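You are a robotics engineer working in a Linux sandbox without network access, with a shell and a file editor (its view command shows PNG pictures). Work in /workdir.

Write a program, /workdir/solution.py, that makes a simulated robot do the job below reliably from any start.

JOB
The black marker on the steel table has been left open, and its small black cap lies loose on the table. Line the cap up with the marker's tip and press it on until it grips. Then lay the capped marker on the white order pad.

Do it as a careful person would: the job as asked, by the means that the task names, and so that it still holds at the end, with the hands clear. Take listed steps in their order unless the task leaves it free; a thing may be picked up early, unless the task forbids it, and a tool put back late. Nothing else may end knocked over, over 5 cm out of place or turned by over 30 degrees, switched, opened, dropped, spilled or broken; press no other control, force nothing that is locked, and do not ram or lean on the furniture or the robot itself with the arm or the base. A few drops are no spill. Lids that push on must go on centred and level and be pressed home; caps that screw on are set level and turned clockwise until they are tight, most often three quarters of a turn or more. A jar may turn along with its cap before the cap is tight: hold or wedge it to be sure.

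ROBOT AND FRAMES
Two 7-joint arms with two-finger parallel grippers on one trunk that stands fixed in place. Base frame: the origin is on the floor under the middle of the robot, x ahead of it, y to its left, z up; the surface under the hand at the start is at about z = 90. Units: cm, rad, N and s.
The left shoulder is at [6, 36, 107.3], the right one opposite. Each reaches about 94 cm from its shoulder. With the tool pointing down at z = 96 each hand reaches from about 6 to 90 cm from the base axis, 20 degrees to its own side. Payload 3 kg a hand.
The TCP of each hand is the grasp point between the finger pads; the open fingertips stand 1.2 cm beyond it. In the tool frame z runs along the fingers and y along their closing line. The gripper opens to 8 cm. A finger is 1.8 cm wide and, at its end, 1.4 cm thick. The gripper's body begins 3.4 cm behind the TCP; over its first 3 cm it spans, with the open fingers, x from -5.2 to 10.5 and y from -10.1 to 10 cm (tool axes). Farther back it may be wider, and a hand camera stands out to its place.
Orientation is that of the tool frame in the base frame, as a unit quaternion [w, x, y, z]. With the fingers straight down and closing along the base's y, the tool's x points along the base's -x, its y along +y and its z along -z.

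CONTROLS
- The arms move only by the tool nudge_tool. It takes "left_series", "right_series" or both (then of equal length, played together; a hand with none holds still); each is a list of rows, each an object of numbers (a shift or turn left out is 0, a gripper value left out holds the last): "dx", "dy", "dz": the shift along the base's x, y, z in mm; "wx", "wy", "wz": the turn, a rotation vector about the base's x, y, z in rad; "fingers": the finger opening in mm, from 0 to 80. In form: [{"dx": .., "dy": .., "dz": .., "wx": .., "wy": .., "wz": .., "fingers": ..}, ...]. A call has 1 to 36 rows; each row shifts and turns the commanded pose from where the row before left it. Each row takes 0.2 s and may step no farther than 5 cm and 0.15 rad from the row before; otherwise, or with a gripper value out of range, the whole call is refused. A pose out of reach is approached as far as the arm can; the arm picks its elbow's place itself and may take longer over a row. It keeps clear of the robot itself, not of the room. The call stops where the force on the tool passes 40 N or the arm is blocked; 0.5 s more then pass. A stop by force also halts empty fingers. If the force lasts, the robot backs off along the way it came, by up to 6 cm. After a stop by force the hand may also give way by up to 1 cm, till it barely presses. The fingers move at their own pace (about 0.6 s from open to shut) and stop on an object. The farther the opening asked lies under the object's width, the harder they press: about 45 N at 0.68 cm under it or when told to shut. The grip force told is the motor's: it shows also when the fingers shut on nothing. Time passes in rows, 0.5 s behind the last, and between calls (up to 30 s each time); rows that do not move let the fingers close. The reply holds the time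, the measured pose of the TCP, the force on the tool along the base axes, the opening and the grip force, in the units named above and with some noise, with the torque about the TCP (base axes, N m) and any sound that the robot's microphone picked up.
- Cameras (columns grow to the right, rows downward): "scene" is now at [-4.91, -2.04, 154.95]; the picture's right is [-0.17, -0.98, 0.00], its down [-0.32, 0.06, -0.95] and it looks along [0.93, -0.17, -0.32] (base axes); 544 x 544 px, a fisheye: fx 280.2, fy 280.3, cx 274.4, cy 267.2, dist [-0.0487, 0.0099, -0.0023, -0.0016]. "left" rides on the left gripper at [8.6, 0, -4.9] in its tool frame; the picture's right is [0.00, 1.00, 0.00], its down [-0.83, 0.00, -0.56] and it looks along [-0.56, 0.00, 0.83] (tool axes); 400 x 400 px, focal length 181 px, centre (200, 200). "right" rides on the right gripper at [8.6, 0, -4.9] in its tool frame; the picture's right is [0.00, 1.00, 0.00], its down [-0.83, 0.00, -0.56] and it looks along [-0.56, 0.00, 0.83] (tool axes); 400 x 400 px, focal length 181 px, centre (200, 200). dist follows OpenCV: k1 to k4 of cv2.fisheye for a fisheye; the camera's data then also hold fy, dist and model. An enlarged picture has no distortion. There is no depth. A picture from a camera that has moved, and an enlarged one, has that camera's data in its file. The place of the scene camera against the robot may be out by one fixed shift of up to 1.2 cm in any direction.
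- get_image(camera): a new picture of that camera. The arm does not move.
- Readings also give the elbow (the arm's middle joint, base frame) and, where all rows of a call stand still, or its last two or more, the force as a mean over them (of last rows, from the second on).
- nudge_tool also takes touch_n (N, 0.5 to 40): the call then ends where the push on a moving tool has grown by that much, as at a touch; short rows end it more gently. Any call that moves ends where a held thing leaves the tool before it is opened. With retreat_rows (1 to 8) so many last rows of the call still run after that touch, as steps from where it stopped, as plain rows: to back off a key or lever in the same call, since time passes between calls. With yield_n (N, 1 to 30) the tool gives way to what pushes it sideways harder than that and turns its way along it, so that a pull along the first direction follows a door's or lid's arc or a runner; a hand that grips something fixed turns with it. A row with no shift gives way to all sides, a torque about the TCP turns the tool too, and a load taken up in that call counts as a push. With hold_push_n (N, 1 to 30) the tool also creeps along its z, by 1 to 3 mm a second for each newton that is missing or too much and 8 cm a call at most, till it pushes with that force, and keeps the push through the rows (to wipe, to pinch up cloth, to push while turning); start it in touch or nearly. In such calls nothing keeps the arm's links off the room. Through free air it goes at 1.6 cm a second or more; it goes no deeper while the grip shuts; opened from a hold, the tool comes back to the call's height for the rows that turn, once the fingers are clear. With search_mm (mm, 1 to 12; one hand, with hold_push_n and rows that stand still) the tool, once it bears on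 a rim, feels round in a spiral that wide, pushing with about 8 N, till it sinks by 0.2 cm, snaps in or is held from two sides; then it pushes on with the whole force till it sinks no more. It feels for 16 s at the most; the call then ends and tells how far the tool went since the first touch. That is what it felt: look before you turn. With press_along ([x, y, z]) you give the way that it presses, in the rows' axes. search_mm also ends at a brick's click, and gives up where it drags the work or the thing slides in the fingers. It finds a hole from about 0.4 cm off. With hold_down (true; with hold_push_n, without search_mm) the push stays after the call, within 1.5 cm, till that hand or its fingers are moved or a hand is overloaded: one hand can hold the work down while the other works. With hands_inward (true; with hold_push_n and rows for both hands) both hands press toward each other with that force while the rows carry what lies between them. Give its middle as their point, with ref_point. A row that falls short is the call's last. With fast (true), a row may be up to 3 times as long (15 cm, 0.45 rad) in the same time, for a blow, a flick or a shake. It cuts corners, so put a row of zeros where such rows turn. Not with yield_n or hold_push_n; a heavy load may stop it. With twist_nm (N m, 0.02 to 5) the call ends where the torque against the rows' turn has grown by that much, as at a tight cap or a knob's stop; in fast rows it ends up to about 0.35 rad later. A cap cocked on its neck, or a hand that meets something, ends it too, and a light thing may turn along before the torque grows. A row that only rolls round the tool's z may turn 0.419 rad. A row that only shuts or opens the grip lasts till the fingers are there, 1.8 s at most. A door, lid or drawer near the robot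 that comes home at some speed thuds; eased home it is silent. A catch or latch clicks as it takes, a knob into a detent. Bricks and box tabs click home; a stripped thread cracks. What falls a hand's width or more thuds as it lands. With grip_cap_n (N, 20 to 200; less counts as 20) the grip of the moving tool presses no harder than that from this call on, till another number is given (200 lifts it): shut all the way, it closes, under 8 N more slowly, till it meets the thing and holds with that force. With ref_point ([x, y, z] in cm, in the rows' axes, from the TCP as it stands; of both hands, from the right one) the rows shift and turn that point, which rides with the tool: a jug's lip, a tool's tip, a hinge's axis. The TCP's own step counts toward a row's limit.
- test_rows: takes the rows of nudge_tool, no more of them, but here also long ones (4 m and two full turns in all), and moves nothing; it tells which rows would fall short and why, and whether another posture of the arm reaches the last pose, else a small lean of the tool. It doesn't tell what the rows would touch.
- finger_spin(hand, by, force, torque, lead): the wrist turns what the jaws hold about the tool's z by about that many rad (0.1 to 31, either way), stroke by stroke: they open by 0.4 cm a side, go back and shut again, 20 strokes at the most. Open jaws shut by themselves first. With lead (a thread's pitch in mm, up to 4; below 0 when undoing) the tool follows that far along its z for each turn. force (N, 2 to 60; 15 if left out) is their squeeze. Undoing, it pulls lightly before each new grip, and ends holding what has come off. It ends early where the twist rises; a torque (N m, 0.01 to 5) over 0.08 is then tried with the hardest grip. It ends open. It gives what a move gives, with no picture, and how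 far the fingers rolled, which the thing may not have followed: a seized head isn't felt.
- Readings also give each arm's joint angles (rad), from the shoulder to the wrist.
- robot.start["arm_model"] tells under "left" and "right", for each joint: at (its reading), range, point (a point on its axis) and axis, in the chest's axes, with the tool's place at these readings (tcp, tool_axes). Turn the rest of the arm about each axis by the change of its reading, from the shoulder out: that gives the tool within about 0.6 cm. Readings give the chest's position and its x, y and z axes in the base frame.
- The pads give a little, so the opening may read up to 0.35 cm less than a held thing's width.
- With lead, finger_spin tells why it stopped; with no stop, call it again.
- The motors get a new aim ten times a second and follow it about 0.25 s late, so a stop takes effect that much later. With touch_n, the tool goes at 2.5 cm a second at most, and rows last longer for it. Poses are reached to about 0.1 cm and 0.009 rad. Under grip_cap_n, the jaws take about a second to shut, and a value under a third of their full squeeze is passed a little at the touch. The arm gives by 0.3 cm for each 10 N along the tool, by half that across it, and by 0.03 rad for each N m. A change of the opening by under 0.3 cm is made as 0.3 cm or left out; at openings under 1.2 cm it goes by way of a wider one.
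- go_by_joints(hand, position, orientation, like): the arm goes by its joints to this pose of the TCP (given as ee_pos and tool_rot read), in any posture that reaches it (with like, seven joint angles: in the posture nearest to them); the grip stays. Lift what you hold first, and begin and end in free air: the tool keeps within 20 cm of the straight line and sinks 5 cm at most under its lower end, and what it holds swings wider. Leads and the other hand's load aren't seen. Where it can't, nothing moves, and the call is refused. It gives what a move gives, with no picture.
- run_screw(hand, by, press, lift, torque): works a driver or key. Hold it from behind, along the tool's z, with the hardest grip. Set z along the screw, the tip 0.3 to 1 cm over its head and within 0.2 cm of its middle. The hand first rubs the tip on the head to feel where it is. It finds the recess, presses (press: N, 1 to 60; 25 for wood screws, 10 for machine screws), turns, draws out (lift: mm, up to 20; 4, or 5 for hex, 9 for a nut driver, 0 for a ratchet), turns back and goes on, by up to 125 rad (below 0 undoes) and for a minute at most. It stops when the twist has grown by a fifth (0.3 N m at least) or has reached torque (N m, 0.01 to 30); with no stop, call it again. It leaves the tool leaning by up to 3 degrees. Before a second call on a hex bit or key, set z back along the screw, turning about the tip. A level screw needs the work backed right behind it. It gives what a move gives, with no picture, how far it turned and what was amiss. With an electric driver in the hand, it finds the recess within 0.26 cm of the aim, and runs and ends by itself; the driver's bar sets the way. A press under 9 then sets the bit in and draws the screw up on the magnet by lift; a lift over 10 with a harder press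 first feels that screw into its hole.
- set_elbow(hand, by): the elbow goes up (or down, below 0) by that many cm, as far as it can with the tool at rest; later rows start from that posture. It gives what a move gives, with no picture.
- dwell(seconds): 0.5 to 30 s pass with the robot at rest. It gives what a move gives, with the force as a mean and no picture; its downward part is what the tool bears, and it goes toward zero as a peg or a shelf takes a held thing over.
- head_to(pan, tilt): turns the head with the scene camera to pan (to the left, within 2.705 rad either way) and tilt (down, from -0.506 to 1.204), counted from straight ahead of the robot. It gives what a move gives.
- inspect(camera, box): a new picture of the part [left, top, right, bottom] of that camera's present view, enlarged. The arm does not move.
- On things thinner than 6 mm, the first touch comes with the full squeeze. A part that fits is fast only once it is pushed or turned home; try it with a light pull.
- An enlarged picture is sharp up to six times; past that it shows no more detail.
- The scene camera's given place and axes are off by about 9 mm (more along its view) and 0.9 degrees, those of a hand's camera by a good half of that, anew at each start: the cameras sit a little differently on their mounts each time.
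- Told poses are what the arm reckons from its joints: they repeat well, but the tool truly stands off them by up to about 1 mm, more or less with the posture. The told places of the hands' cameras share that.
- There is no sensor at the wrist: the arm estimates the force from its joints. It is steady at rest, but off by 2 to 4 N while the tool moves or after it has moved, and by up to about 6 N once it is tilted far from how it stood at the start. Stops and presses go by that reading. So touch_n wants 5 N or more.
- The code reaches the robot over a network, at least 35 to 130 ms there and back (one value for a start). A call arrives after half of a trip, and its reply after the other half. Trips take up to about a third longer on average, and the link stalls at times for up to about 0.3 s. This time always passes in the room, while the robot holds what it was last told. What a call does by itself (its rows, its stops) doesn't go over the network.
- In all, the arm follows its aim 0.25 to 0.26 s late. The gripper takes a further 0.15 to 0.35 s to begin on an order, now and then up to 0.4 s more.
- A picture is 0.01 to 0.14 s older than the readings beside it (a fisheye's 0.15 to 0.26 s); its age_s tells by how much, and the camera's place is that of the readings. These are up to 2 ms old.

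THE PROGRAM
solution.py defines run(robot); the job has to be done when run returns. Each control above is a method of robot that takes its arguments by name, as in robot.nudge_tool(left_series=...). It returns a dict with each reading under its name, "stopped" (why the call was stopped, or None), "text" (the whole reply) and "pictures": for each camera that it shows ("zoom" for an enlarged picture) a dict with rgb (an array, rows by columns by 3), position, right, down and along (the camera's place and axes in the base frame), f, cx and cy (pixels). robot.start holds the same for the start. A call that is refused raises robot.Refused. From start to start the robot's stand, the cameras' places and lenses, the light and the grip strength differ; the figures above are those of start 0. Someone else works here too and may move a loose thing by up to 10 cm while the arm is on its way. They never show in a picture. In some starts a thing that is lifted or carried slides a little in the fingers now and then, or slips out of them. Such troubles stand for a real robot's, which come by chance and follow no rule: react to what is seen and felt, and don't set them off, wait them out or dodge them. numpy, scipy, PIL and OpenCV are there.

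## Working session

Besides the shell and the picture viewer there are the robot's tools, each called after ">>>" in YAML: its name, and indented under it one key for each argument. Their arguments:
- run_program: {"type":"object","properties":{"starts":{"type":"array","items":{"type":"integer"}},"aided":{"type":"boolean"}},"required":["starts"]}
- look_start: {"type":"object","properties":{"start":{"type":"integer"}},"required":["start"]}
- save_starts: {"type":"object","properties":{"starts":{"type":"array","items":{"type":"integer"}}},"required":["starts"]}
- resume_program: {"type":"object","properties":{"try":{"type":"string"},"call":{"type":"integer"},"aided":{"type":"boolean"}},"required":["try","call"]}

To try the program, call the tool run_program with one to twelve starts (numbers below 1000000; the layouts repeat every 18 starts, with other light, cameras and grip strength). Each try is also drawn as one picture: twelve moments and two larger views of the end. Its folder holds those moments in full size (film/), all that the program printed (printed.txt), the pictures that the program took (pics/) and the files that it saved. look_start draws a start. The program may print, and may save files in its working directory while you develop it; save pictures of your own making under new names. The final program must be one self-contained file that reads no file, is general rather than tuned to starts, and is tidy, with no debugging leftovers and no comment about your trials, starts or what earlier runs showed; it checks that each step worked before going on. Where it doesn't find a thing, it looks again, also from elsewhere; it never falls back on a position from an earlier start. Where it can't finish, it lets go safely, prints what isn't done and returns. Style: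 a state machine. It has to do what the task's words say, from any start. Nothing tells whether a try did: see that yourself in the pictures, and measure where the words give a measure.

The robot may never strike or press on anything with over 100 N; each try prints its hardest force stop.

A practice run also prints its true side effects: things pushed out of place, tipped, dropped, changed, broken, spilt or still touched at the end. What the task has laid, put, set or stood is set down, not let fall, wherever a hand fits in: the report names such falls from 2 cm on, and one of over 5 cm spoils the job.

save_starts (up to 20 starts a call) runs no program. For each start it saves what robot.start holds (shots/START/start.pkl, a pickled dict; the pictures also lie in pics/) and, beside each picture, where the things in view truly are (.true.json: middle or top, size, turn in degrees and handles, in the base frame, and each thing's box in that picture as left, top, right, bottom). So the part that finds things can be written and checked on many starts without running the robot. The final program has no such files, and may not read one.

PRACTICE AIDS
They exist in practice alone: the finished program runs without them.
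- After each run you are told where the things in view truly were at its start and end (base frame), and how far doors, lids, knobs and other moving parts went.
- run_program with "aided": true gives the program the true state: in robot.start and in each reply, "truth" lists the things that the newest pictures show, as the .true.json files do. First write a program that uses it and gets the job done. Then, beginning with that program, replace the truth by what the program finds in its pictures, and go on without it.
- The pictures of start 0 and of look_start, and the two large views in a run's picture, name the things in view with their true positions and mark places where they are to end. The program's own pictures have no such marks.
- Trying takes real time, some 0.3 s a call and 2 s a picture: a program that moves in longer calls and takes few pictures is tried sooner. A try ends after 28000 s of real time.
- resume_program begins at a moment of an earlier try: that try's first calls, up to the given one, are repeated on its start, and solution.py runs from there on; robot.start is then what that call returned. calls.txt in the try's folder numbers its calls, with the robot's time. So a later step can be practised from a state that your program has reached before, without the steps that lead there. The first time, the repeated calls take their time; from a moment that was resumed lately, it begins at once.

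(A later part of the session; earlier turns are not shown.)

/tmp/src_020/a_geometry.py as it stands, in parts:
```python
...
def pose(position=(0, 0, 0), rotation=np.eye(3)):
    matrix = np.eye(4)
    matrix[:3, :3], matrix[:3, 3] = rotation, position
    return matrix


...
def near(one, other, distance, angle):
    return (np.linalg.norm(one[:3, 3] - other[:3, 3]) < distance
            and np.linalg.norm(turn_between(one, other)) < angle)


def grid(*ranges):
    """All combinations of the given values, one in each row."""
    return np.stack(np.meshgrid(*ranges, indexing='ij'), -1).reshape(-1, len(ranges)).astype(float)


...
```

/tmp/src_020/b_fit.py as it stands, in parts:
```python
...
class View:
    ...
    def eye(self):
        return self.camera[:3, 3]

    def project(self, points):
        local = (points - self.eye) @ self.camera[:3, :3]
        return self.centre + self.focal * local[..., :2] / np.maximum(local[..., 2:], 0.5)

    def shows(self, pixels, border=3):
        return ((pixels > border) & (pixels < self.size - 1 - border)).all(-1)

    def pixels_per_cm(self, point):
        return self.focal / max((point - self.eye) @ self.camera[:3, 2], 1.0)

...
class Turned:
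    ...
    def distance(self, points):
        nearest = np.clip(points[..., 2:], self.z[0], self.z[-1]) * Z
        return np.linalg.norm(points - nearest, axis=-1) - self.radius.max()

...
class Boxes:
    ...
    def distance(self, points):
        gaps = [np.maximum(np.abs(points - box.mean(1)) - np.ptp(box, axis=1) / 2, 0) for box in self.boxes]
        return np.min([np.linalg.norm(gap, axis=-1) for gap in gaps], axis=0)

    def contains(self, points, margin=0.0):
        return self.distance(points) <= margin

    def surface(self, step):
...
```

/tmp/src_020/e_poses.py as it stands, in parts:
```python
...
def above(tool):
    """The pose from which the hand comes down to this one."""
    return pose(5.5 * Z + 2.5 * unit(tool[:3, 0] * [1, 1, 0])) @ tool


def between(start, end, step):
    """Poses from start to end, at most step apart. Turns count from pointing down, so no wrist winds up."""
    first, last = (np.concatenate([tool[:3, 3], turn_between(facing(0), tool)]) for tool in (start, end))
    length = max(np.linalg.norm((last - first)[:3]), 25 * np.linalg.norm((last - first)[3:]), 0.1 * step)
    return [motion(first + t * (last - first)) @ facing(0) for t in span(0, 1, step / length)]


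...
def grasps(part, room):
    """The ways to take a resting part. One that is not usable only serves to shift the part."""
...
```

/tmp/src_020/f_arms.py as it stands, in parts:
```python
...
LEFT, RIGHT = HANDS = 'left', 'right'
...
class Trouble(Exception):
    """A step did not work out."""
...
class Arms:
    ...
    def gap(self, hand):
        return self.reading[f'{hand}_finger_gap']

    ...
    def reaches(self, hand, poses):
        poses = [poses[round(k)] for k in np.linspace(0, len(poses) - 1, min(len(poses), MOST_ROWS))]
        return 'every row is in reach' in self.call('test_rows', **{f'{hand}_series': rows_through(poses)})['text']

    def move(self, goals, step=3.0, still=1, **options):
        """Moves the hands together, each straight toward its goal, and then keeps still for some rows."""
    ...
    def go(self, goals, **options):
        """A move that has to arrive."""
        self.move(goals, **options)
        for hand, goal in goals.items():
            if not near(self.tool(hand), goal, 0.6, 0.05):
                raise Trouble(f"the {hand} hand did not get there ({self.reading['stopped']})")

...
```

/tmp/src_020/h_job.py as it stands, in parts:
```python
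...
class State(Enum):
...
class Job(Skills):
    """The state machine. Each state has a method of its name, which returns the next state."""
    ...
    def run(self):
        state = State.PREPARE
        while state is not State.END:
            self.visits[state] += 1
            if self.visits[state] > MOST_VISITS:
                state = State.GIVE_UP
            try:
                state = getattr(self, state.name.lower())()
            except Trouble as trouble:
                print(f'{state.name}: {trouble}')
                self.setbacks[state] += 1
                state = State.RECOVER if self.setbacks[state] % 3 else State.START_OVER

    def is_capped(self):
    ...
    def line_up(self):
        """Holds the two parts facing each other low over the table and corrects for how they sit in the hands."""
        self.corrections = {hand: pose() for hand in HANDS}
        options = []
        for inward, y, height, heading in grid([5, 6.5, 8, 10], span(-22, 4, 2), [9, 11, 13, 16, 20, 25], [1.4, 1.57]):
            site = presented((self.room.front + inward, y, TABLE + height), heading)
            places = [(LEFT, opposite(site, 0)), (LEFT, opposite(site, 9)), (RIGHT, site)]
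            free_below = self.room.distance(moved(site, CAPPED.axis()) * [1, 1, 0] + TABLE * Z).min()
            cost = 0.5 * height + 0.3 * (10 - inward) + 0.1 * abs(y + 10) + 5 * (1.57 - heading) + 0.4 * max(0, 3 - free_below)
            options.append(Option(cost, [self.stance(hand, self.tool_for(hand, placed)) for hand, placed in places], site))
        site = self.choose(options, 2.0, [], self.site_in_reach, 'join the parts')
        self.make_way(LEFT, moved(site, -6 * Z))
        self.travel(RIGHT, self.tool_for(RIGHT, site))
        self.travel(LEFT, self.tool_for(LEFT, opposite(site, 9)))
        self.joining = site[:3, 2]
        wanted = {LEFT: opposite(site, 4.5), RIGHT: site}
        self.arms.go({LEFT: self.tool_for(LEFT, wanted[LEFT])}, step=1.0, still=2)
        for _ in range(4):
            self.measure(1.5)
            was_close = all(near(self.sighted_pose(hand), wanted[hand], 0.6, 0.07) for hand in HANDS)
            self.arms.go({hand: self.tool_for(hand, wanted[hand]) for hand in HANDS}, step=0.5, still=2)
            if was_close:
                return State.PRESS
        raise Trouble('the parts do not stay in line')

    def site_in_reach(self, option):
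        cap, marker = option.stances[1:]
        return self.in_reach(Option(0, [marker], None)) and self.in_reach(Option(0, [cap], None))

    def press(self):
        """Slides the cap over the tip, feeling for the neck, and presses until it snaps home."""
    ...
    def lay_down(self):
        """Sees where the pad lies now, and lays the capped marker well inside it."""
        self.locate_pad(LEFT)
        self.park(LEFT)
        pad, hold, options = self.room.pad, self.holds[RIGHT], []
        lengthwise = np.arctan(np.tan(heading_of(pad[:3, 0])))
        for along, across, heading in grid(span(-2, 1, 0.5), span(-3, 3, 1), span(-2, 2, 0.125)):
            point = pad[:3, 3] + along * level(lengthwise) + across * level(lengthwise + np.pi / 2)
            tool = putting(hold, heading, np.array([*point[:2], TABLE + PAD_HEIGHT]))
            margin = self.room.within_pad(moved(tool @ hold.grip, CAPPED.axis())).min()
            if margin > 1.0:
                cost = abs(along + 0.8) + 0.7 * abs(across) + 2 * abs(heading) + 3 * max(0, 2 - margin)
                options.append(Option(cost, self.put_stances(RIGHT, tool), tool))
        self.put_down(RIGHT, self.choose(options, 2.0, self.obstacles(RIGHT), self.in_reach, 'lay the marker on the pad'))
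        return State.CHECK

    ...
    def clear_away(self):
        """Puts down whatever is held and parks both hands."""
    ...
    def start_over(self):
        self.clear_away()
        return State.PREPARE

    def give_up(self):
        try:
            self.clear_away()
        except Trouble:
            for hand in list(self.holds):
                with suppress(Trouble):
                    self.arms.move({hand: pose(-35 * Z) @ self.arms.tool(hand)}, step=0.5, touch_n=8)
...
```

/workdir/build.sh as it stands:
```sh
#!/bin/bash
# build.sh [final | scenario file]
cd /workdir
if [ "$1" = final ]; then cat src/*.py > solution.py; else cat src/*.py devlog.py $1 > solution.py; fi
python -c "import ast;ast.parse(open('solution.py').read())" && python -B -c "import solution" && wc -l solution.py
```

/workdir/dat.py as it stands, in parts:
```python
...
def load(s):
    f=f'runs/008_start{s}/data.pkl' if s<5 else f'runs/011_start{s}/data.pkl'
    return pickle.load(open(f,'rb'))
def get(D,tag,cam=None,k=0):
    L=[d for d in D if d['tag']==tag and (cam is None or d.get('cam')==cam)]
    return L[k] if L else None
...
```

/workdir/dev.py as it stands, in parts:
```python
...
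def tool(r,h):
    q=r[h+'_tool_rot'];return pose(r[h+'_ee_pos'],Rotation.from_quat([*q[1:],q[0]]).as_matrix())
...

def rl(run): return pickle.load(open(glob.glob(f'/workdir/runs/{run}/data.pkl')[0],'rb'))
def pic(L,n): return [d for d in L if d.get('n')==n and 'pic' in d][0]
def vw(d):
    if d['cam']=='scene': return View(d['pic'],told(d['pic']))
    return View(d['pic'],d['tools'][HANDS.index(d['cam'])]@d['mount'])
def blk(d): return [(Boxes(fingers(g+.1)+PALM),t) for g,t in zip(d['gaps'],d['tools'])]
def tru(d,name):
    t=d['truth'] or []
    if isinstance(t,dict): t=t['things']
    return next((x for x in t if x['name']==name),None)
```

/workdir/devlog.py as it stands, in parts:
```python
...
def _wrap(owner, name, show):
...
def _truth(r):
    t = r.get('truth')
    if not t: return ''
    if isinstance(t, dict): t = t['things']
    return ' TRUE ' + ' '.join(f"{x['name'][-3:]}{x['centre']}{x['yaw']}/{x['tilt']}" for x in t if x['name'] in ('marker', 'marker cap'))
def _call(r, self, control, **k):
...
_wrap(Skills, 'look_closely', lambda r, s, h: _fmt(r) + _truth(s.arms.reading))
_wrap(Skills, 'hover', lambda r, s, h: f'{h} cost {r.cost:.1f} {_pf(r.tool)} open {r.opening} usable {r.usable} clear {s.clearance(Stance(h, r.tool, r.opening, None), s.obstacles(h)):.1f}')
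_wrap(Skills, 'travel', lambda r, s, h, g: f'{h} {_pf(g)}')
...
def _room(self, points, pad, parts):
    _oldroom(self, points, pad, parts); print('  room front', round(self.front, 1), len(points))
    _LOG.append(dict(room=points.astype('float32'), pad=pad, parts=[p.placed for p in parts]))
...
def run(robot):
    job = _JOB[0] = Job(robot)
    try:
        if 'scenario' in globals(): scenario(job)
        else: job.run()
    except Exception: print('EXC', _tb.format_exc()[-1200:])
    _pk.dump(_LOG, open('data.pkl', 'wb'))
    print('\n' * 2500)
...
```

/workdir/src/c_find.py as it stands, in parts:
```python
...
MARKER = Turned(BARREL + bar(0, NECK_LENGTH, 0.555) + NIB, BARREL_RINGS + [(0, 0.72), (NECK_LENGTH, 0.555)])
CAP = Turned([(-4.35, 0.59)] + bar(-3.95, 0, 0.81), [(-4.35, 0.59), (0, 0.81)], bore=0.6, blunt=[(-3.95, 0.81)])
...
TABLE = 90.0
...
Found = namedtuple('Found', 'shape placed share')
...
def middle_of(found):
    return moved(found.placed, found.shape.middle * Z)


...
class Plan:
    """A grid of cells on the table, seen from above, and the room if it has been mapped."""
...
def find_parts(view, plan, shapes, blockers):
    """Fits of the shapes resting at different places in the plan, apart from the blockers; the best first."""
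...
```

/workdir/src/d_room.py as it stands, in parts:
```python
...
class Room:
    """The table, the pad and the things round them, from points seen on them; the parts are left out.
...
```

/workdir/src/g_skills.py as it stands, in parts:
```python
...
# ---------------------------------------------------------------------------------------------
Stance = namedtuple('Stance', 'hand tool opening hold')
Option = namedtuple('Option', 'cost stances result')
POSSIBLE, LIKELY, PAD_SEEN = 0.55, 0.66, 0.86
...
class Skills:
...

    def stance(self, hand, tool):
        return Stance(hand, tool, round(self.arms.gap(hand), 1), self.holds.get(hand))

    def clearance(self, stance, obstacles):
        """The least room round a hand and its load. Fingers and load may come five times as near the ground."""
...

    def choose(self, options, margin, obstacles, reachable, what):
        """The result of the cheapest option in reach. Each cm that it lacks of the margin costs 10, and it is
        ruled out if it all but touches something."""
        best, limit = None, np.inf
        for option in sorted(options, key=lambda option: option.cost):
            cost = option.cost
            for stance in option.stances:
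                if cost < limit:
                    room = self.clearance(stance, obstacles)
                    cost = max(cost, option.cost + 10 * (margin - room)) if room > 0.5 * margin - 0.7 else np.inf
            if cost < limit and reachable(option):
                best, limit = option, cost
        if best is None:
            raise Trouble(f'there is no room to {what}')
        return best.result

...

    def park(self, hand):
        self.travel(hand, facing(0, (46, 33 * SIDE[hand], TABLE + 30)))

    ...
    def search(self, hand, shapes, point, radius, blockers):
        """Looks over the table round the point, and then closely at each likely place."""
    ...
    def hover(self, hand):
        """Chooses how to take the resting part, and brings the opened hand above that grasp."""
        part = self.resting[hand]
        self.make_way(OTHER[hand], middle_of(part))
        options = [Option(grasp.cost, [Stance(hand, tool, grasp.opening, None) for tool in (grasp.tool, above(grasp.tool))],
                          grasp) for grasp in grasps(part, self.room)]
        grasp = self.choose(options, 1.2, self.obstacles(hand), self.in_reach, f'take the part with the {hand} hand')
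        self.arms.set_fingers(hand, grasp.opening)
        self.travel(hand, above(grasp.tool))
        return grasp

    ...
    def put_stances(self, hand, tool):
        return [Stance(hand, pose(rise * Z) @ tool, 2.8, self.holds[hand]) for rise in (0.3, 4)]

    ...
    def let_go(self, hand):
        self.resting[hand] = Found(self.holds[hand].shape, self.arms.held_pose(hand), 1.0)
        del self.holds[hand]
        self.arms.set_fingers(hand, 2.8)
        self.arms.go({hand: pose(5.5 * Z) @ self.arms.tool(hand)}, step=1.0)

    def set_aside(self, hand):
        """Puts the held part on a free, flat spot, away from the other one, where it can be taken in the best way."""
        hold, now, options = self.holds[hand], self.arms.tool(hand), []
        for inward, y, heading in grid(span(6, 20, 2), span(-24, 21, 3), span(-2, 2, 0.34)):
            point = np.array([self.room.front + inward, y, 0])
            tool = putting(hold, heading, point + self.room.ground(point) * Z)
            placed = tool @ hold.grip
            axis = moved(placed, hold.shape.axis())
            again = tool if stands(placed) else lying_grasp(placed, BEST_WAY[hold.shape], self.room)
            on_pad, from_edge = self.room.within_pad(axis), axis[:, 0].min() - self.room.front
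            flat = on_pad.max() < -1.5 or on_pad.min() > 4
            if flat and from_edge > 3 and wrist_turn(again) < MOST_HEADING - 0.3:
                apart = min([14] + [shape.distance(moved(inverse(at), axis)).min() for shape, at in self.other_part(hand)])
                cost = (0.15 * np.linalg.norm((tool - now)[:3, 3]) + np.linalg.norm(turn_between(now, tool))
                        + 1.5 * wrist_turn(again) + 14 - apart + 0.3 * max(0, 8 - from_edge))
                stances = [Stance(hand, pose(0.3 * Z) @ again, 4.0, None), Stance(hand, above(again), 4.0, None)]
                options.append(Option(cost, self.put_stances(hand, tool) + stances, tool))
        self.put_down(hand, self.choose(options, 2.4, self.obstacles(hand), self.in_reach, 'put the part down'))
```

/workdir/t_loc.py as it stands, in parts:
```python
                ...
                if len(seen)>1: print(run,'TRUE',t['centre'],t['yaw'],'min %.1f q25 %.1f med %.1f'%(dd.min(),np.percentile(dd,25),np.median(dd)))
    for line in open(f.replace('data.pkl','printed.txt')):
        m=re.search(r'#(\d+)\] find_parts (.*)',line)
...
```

```bash
cd /workdir && python - <<'EOF'
def sub(f,a,b):
    s=open(f).read(); assert s.count(a)==1,(f,a,s.count(a)); open(f,'w').write(s.replace(a,b))
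g='src/g_skills.py'; h='src/h_job.py'
sub('src/b_fit.py','''        gaps = [np.maximum(np.abs(points - box.mean(1)) - np.ptp(box, axis=1) / 2, 0) for box in self.boxes]
        return np.min([np.linalg.norm(gap, axis=-1) for gap in gaps], axis=0)

    def contains(self, points, margin=0.0):
        return self.distance(points) <= margin
''','''        gaps = [np.abs(points - box.mean(1)) - np.ptp(box, axis=1) / 2 for box in self.boxes]
        return np.min([np.linalg.norm(np.maximum(gap, 0), axis=-1) + np.minimum(gap.max(-1), 0) for gap in gaps], 0)

    def contains(self, points, margin=0.0):
        return np.any([((points >= box[:, 0] - margin) & (points <= box[:, 1] + margin)).all(-1)
                       for box in self.boxes], 0)
''')
sub(g,'''Stance = namedtuple('Stance', 'hand tool opening hold')
''','''Stance = namedtuple('Stance', 'hand tool opening hold margin')
Stance.__doc__ = """A hand at a pose, with its opening, what it holds, and the room that it should have there."""
''')
sub(g,'''    def stance(self, hand, tool):
        return Stance(hand, tool, round(self.arms.gap(hand), 1), self.holds.get(hand))
''','''    def stance(self, hand, tool, margin=2.0):
        return Stance(hand, tool, round(self.arms.gap(hand), 1), self.holds.get(hand), margin)
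''')
s=open(g).read()
a=s.index('    def choose('); b=s.index('    def park(')
s=s[:a]+'''    def choose(self, options, obstacles, reachable, what):
        """The result of the cheapest option in reach. Each cm that it lacks of a margin costs 10, and it is
        ruled out if it all but touches something."""
        best, limit = None, np.inf
        for option in sorted(options, key=lambda option: option.cost):
            cost = option.cost
            for stance in option.stances:
                if cost < limit:
                    lack = stance.margin - self.clearance(stance, obstacles)
                    cost = max(cost, option.cost + 10 * lack) if lack < 0.7 + max(stance.margin, 0) / 2 else np.inf
            if cost < limit and reachable(option):
                best, limit = option, cost
        if best is None:
            raise Trouble(f'there is no room to {what}')
        return best.result

    def can_take(self, stance):
        return self.arms.reaches(stance.hand, between(self.arms.tool(stance.hand), stance.tool, 8))

    def in_reach(self, option):
        return all(map(self.can_take, option.stances[::2]))

    def travel(self, hand, goal):
        """Takes the hand to the goal, straight or by the shortest way over or in front of what stands between."""
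        def way(corners):
            return [tool for start, end in zip(corners, corners[1:]) for tool in between(start, end, 2.5)]

        def stance_at(tool):
            margins = [room - 0.2 + 0.15 * np.linalg.norm((tool - end)[:3, 3]) for end, room in zip(ends, rooms)]
            return self.stance(hand, tool, min(2.0, *margins))

        ends, obstacles = [self.arms.tool(hand), goal], self.obstacles(hand)
        rooms = [self.clearance(self.stance(hand, end), obstacles) for end in ends]
        top, routes = max(end[2, 3] for end in ends), [(0, ends)]
        for rise, back in grid([0, 3, 6, 10, 15, 21, 28], [0, 3, 6, 10, 15]):
            corners = [pose((-back, 0, top + rise - end[2, 3])) @ end for end in ends]
            over_the_edge = (hand in self.holds) * max(0, self.room.front + 3 - min(end[0, 3] for end in corners))
            routes.append((1 + 0.25 * rise + 0.3 * back + over_the_edge, [ends[0], *corners, goal]))
        options = [Option(cost, map(stance_at, way(route)), route) for cost, route in routes]
        route = self.choose(options, obstacles, lambda option: self.arms.reaches(hand, way(option.result)),
                            f'move the {hand} hand')
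        for corner in route[1:]:
            if not near(self.arms.tool(hand), corner, 0.05, 0.005):
                self.arms.go({hand: corner})

    def travel_to_any(self, hand, goals, what):
        """Takes the hand to the cheapest of these goals, given as cost and pose, that has room."""
        options = [Option(cost, [self.stance(hand, tool, 2.5)], tool) for cost, tool in goals]
        self.travel(hand, self.choose(options, self.obstacles(hand), self.in_reach, what))

'''+s[b:]
open(g,'w').write(s)
sub(g,'''        options = [Option(grasp.cost, [Stance(hand, tool, grasp.opening, None) for tool in (grasp.tool, above(grasp.tool))],
                          grasp) for grasp in grasps(part, self.room)]
        grasp = self.choose(options, 1.2, self.obstacles(hand), self.in_reach, f'take the part with the {hand} hand')
''','''        options = []
        for grasp in grasps(part, self.room):
            stances = [Stance(hand, tool, grasp.opening, None, 1.2) for tool in (grasp.tool, above(grasp.tool))]
            options.append(Option(grasp.cost, stances, grasp))
        grasp = self.choose(options, self.obstacles(hand), self.in_reach, f'take the part with the {hand} hand')
''')
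sub(g,'''[Stance(hand, pose(rise * Z) @ tool, 2.8, self.holds[hand]) for rise in (0.3, 4)]''','''[Stance(hand, pose(rise * Z) @ tool, 2.8, self.holds[hand], 2.0) for rise in (0.3, 4)]''')
sub(g,'''                stances = [Stance(hand, pose(0.3 * Z) @ again, 4.0, None), Stance(hand, above(again), 4.0, None)]
''','''                stances = [Stance(hand, at, 4.0, None, 2.4) for at in (pose(0.3 * Z) @ again, above(again))]
''')
sub(g,'''self.choose(options, 2.4, self.obstacles(hand)''','''self.choose(options, self.obstacles(hand)''')
sub(h,'''        site = self.choose(options, 2.0, [], self.site_in_reach, 'join the parts')
''','''        site = self.choose(options, [], lambda option: all(map(self.can_take, option.stances[1:])), 'join the parts')
''')
sub(h,'''    def site_in_reach(self, option):
        cap, marker = option.stances[1:]
        return self.in_reach(Option(0, [marker], None)) and self.in_reach(Option(0, [cap], None))

''','')
sub(h,'self.choose(options, 2.0, self.obstacles(RIGHT)','self.choose(options, self.obstacles(RIGHT)')
sub('devlog.py','Stance(h, r.tool, r.opening, None)','Stance(h, r.tool, r.opening, None, 0)')
EOF
cat >> devlog.py <<'EOF'
def _choose(r, s, options, obstacles, reachable, what):
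    if not what.startswith('move'): return None
    hand = what.split()[2]
    c = min(s.clearance(s.stance(hand, t), obstacles) for a, b in zip(r, r[1:]) for t in between(a, b, 1))
    ends = [s.clearance(s.stance(hand, t), obstacles) for t in (r[0], r[-1])]
    if len(r) > 2 or c < 1: return f'route {hand} {[t[:3,3].round().tolist() for t in r]} clear {c:.1f} ends {np.array(ends)}'
_wrap(Skills, 'choose', _choose)
EOF
cat > t_relocate.py <<'EOF'
from dev import *
import sys,time
# re-run find_parts on the logged search pictures
for run in sys.argv[1:]:
  for f in sorted(glob.glob(f'/workdir/runs/{run}/data.pkl')):
    import re
    L=pickle.load(open(f,'rb')); rs=[d for d in L if 'room' in d]; r=rs[0]
    room=Room(r['room'].astype(float),r['pad'],[Found(s,p,1) for s,p in zip((MARKER,CAP),r['parts'])])
    known=False
    for line in open(f.replace('data.pkl','printed.txt')):
        if 'room front' in line: known=True
        m=re.search(r'#(\d+)\] find_parts (MARKER|CAP) \[([^\]]*)\] \S+ sh ([\d.]+)',line)
        if not m or not known: continue
        d=pic(L,int(m[1])); v=vw(d); shape=MARKER if m[2]=='MARKER' else CAP
        t=tru(d,'marker' if shape is MARKER else 'marker cap')
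        if not t: continue
        ray=v.camera[:3,2]; c=v.eye+ray*(90-v.eye[2])/ray[2]; reach=200/v.pixels_per_cm(c)
        if not v.shows(v.project(np.array(t['centre'])),30): continue
        t0=time.time(); fs=find_parts(v,Plan(c,1.25*reach,0.3,room),[shape],blk(d))
        old=np.array(m[3].split(),float)
        print(f.split('/')[-2],m[1],m[2],f'reach {reach:.0f} old err {np.linalg.norm((old-t["centre"])[:2]):.1f} sh {m[4]} | new',*[f'err {np.linalg.norm((middle_of(x)-t["centre"])[:2]):.1f} z {middle_of(x)[2]:.1f} sh {x.share:.2f};' for x in fs[:2]])
EOF
python t_relocate.py 020_start101 020_start105 020_start106 020_start109 019_start15 018_start3
```

```text
020_start101 65 MARKER reach 19 old err 12.7 sh 0.55 | new err 0.2 z 90.8 sh 0.47; err 2.0 z 92.9 sh 0.43;
020_start101 66 MARKER reach 15 old err 12.8 sh 0.51 | new err 8.0 z 91.1 sh 0.32; err 16.5 z 90.2 sh 0.09;
020_start101 67 MARKER reach 12 old err 0.2 sh 0.59 | new err 0.2 z 90.8 sh 0.59; err 15.2 z 91.1 sh 0.06;
020_start101 68 MARKER reach 13 old err 0.2 sh 0.56 | new err 0.2 z 90.8 sh 0.56; err 14.4 z 91.0 sh 0.03;
020_start101 72 MARKER reach 26 old err 5.4 sh 0.64 | new err 0.4 z 91.8 sh 0.79; err 19.1 z 90.1 sh 0.36;
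020_start101 73 MARKER reach 13 old err 4.1 sh 0.64 | new err 0.1 z 91.2 sh 0.68; err 12.0 z 90.7 sh 0.01;
020_start101 74 MARKER reach 12 old err 3.5 sh 0.56 | new err 0.2 z 91.3 sh 0.70; err 4.2 z 92.6 sh 0.48;
020_start101 93 MARKER reach 39 old err 0.3 sh 0.74 | new err 0.3 z 91.1 sh 0.74; err 19.4 z 92.4 sh 0.49;
020_start101 94 MARKER reach 13 old err 0.3 sh 0.42 | new err 0.4 z 90.5 sh 0.41; err 6.8 z 89.8 sh 0.23;
020_start101 100 MARKER reach 19 old err 11.1 sh 0.54 | new err 20.0 z 92.1 sh 0.63; err 0.2 z 90.8 sh 0.51;
020_start101 101 MARKER reach 14 old err 0.2 sh 0.56 | new err 0.2 z 90.8 sh 0.56; err 1.8 z 92.6 sh 0.39;
020_start101 103 MARKER reach 12 old err 0.2 sh 0.59 | new err 0.3 z 90.7 sh 0.59; err 16.7 z 90.7 sh 0.02;
020_start101 107 MARKER reach 26 old err 1.8 sh 0.72 | new err 0.4 z 91.8 sh 0.76; err 25.6 z 90.4 sh 0.37;
020_start101 108 MARKER reach 12 old err 4.1 sh 0.59 | new err 0.4 z 91.8 sh 0.66; err 14.3 z 90.8 sh 0.01;
020_start101 109 MARKER reach 12 old err 4.2 sh 0.60 | new err 0.2 z 91.2 sh 0.65; err 4.1 z 92.5 sh 0.46;
020_start101 118 MARKER reach 40 old err 0.3 sh 0.84 | new err 0.3 z 91.4 sh 0.84; err 19.8 z 91.8 sh 0.49;
020_start101 119 MARKER reach 13 old err 0.4 sh 0.44 | new err 0.3 z 90.5 sh 0.43; err 6.8 z 90.1 sh 0.25;
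020_start101 125 MARKER reach 19 old err 12.7 sh 0.58 | new err 0.1 z 90.9 sh 0.49; err 2.0 z 92.9 sh 0.43;
020_start101 126 MARKER reach 15 old err 13.0 sh 0.54 | new err 8.0 z 91.0 sh 0.31; err 16.6 z 90.5 sh 0.10;
020_start101 128 MARKER reach 12 old err 0.3 sh 0.56 | new err 0.3 z 90.7 sh 0.56; err 11.6 z 91.1 sh 0.04;
020_start101 132 MARKER reach 26 old err 1.7 sh 0.81 | new err 0.4 z 91.8 sh 0.82; err 21.2 z 91.3 sh 0.42;
020_start101 133 MARKER reach 12 old err 4.1 sh 0.59 | new err 0.1 z 91.2 sh 0.69; err 3.9 z 92.4 sh 0.44;
020_start101 134 MARKER reach 12 old err 7.2 sh 0.61 | new err 0.1 z 91.2 sh 0.73; err 15.5 z 90.5 sh 0.20;
020_start101 135 MARKER reach 13 old err 6.3 sh 0.56 | new err 0.1 z 91.3 sh 0.69; err 16.1 z 90.9 sh 0.14;
020_start101 143 MARKER reach 39 old err 0.2 sh 0.79 | new err 0.2 z 91.3 sh 0.80; err 20.5 z 91.5 sh 0.49;
020_start101 144 MARKER reach 13 old err 7.2 sh 0.47 | new err 0.4 z 89.8 sh 0.41; err 6.3 z 89.6 sh 0.21;
020_start101 175 MARKER reach 30 old err 0.6 sh 0.79 | new err 0.6 z 91.8 sh 0.78; err 41.3 z 92.7 sh 0.71;
020_start101 176 MARKER reach 12 old err 0.3 sh 0.88 | new err 0.1 z 91.1 sh 0.88; err 5.7 z 90.9 sh 0.06;
020_start101 184 CAP reach 30 old err 0.5 sh 0.94 | new err 0.5 z 91.9 sh 0.94; err 27.3 z 91.3 sh 0.74;
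020_start101 185 CAP reach 9 old err 0.2 sh 0.94 | new err 0.2 z 92.6 sh 0.94; err 6.9 z 91.1 sh 0.00;
020_start105 61 MARKER reach 19 old err 0.7 sh 0.71 | new err 0.0 z 91.3 sh 0.69; err 23.0 z 91.2 sh 0.44;
020_start105 62 MARKER reach 12 old err 0.0 sh 0.77 | new err 0.0 z 91.2 sh 0.76; err 9.4 z 91.6 sh 0.31;
020_start105 90 MARKER reach 19 old err 0.2 sh 0.89 | new err 0.2 z 91.0 sh 0.89; err 9.7 z 89.8 sh 0.27;
020_start105 91 MARKER reach 13 old err 0.3 sh 0.83 | new err 0.3 z 90.9 sh 0.83; err 10.1 z 92.4 sh 0.35;
020_start106 63 MARKER reach 19 old err 15.0 sh 0.65 | new err 31.0 z 92.4 sh 0.54; err 32.2 z 91.9 sh 0.52;
020_start106 65 MARKER reach 14 old err 0.3 sh 0.84 | new err 0.3 z 90.7 sh 0.84; err 10.9 z 91.2 sh 0.35;
020_start109 59 MARKER reach 19 old err 0.2 sh 0.90 | new err 0.2 z 90.8 sh 0.90; err 29.2 z 92.1 sh 0.73;
020_start109 60 MARKER reach 15 old err 0.2 sh 0.86 | new err 0.2 z 90.7 sh 0.86; err 9.9 z 93.6 sh 0.40;
019_start15 51 CAP reach 19 old err 0.0 sh 0.77 | new err 0.0 z 90.6 sh 0.91; err 15.1 z 92.8 sh 0.65;
019_start15 52 CAP reach 7 old err 0.0 sh 0.97 | new err 0.0 z 90.8 sh 0.85; err 7.1 z 92.3 sh 0.25;
019_start15 128 CAP reach 19 old err 0.2 sh 0.89 | new err 0.2 z 91.1 sh 0.89; err 12.9 z 90.3 sh 0.57;
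019_start15 129 CAP reach 7 old err 0.1 sh 0.77 | new err 0.1 z 91.3 sh 0.75; err 5.2 z 91.2 sh 0.17;
019_start15 134 CAP reach 7 old err 0.1 sh 0.81 | new err 0.1 z 91.7 sh 0.82; err 5.2 z 91.2 sh 0.20;
019_start15 160 CAP reach 19 old err 0.1 sh 0.73 | new err 0.1 z 91.4 sh 0.74; err 16.5 z 90.5 sh 0.63;
019_start15 161 CAP reach 7 old err 0.5 sh 0.78 | new err 0.5 z 90.2 sh 0.78; err 0.8 z 92.2 sh 0.41;
019_start15 350 MARKER reach 19 old err 0.3 sh 0.93 | new err 0.3 z 90.9 sh 0.93; err 30.4 z 92.3 sh 0.51;
019_start15 351 MARKER reach 15 old err 0.3 sh 0.96 | new err 0.3 z 90.8 sh 0.96; err 12.8 z 92.4 sh 0.40;
018_start3 57 MARKER reach 19 old err 30.3 sh 0.74 | new err 0.3 z 92.3 sh 0.71; err 31.1 z 92.3 sh 0.57;
018_start3 59 MARKER reach 16 old err 0.1 sh 0.73 | new err 0.1 z 91.3 sh 0.72; err 12.4 z 90.8 sh 0.26;
```

```bash
cd /workdir && python - <<'EOF'
def sub(f,a,b):
    s=open(f).read(); assert s.count(a)==1,(f,a,s.count(a)); open(f,'w').write(s.replace(a,b))
h='src/h_job.py'
sub(h,'''            except Trouble as trouble:
                print(f'{state.name}: {trouble}')
                self.setbacks[state] += 1
                state = State.RECOVER if self.setbacks[state] % 3 else State.START_OVER
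''','''            except Exception as trouble:  # Whatever went wrong, the hands must not be left as they are.
                print(f'{state.name}: {trouble}')
                self.setbacks[state] += 1
                state = State.RECOVER if self.setbacks[state] % 3 else State.START_OVER
''')
sub(h,'''        try:
            self.clear_away()
        except Trouble:
            for hand in list(self.holds):
                with suppress(Trouble):
                    self.arms.move({hand: pose(-35 * Z) @ self.arms.tool(hand)}, step=0.5, touch_n=8)
                with suppress(Trouble):
                    self.let_go(hand)
''','''        """Clears away; a part for which no place is found is lowered where it is until it is borne."""
        with suppress(Exception):
            self.clear_away()
        for hand in list(self.holds):
            with suppress(Trouble):
                tool = self.arms.tool(hand)
                self.arms.move({hand: pose((TABLE - tool[2, 3]) * Z) @ tool}, step=0.5, touch_n=8)
            with suppress(Trouble):
                self.let_go(hand)
''')
EOF
cat >> devlog.py <<'EOF'
_oldinit = Job.__init__
for _s in State:
    if _s is not State.END:
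        def _guard(name):
            old = getattr(Job, name)
            def new(self):
                try: return old(self)
                except Trouble: raise
                except Exception: print('EXC', _tb.format_exc()[-900:]); raise
            setattr(Job, name, new)
        _guard(_s.name.lower())
EOF
./build.sh && python -c "import solution"
```

```text
1690 solution.py
```

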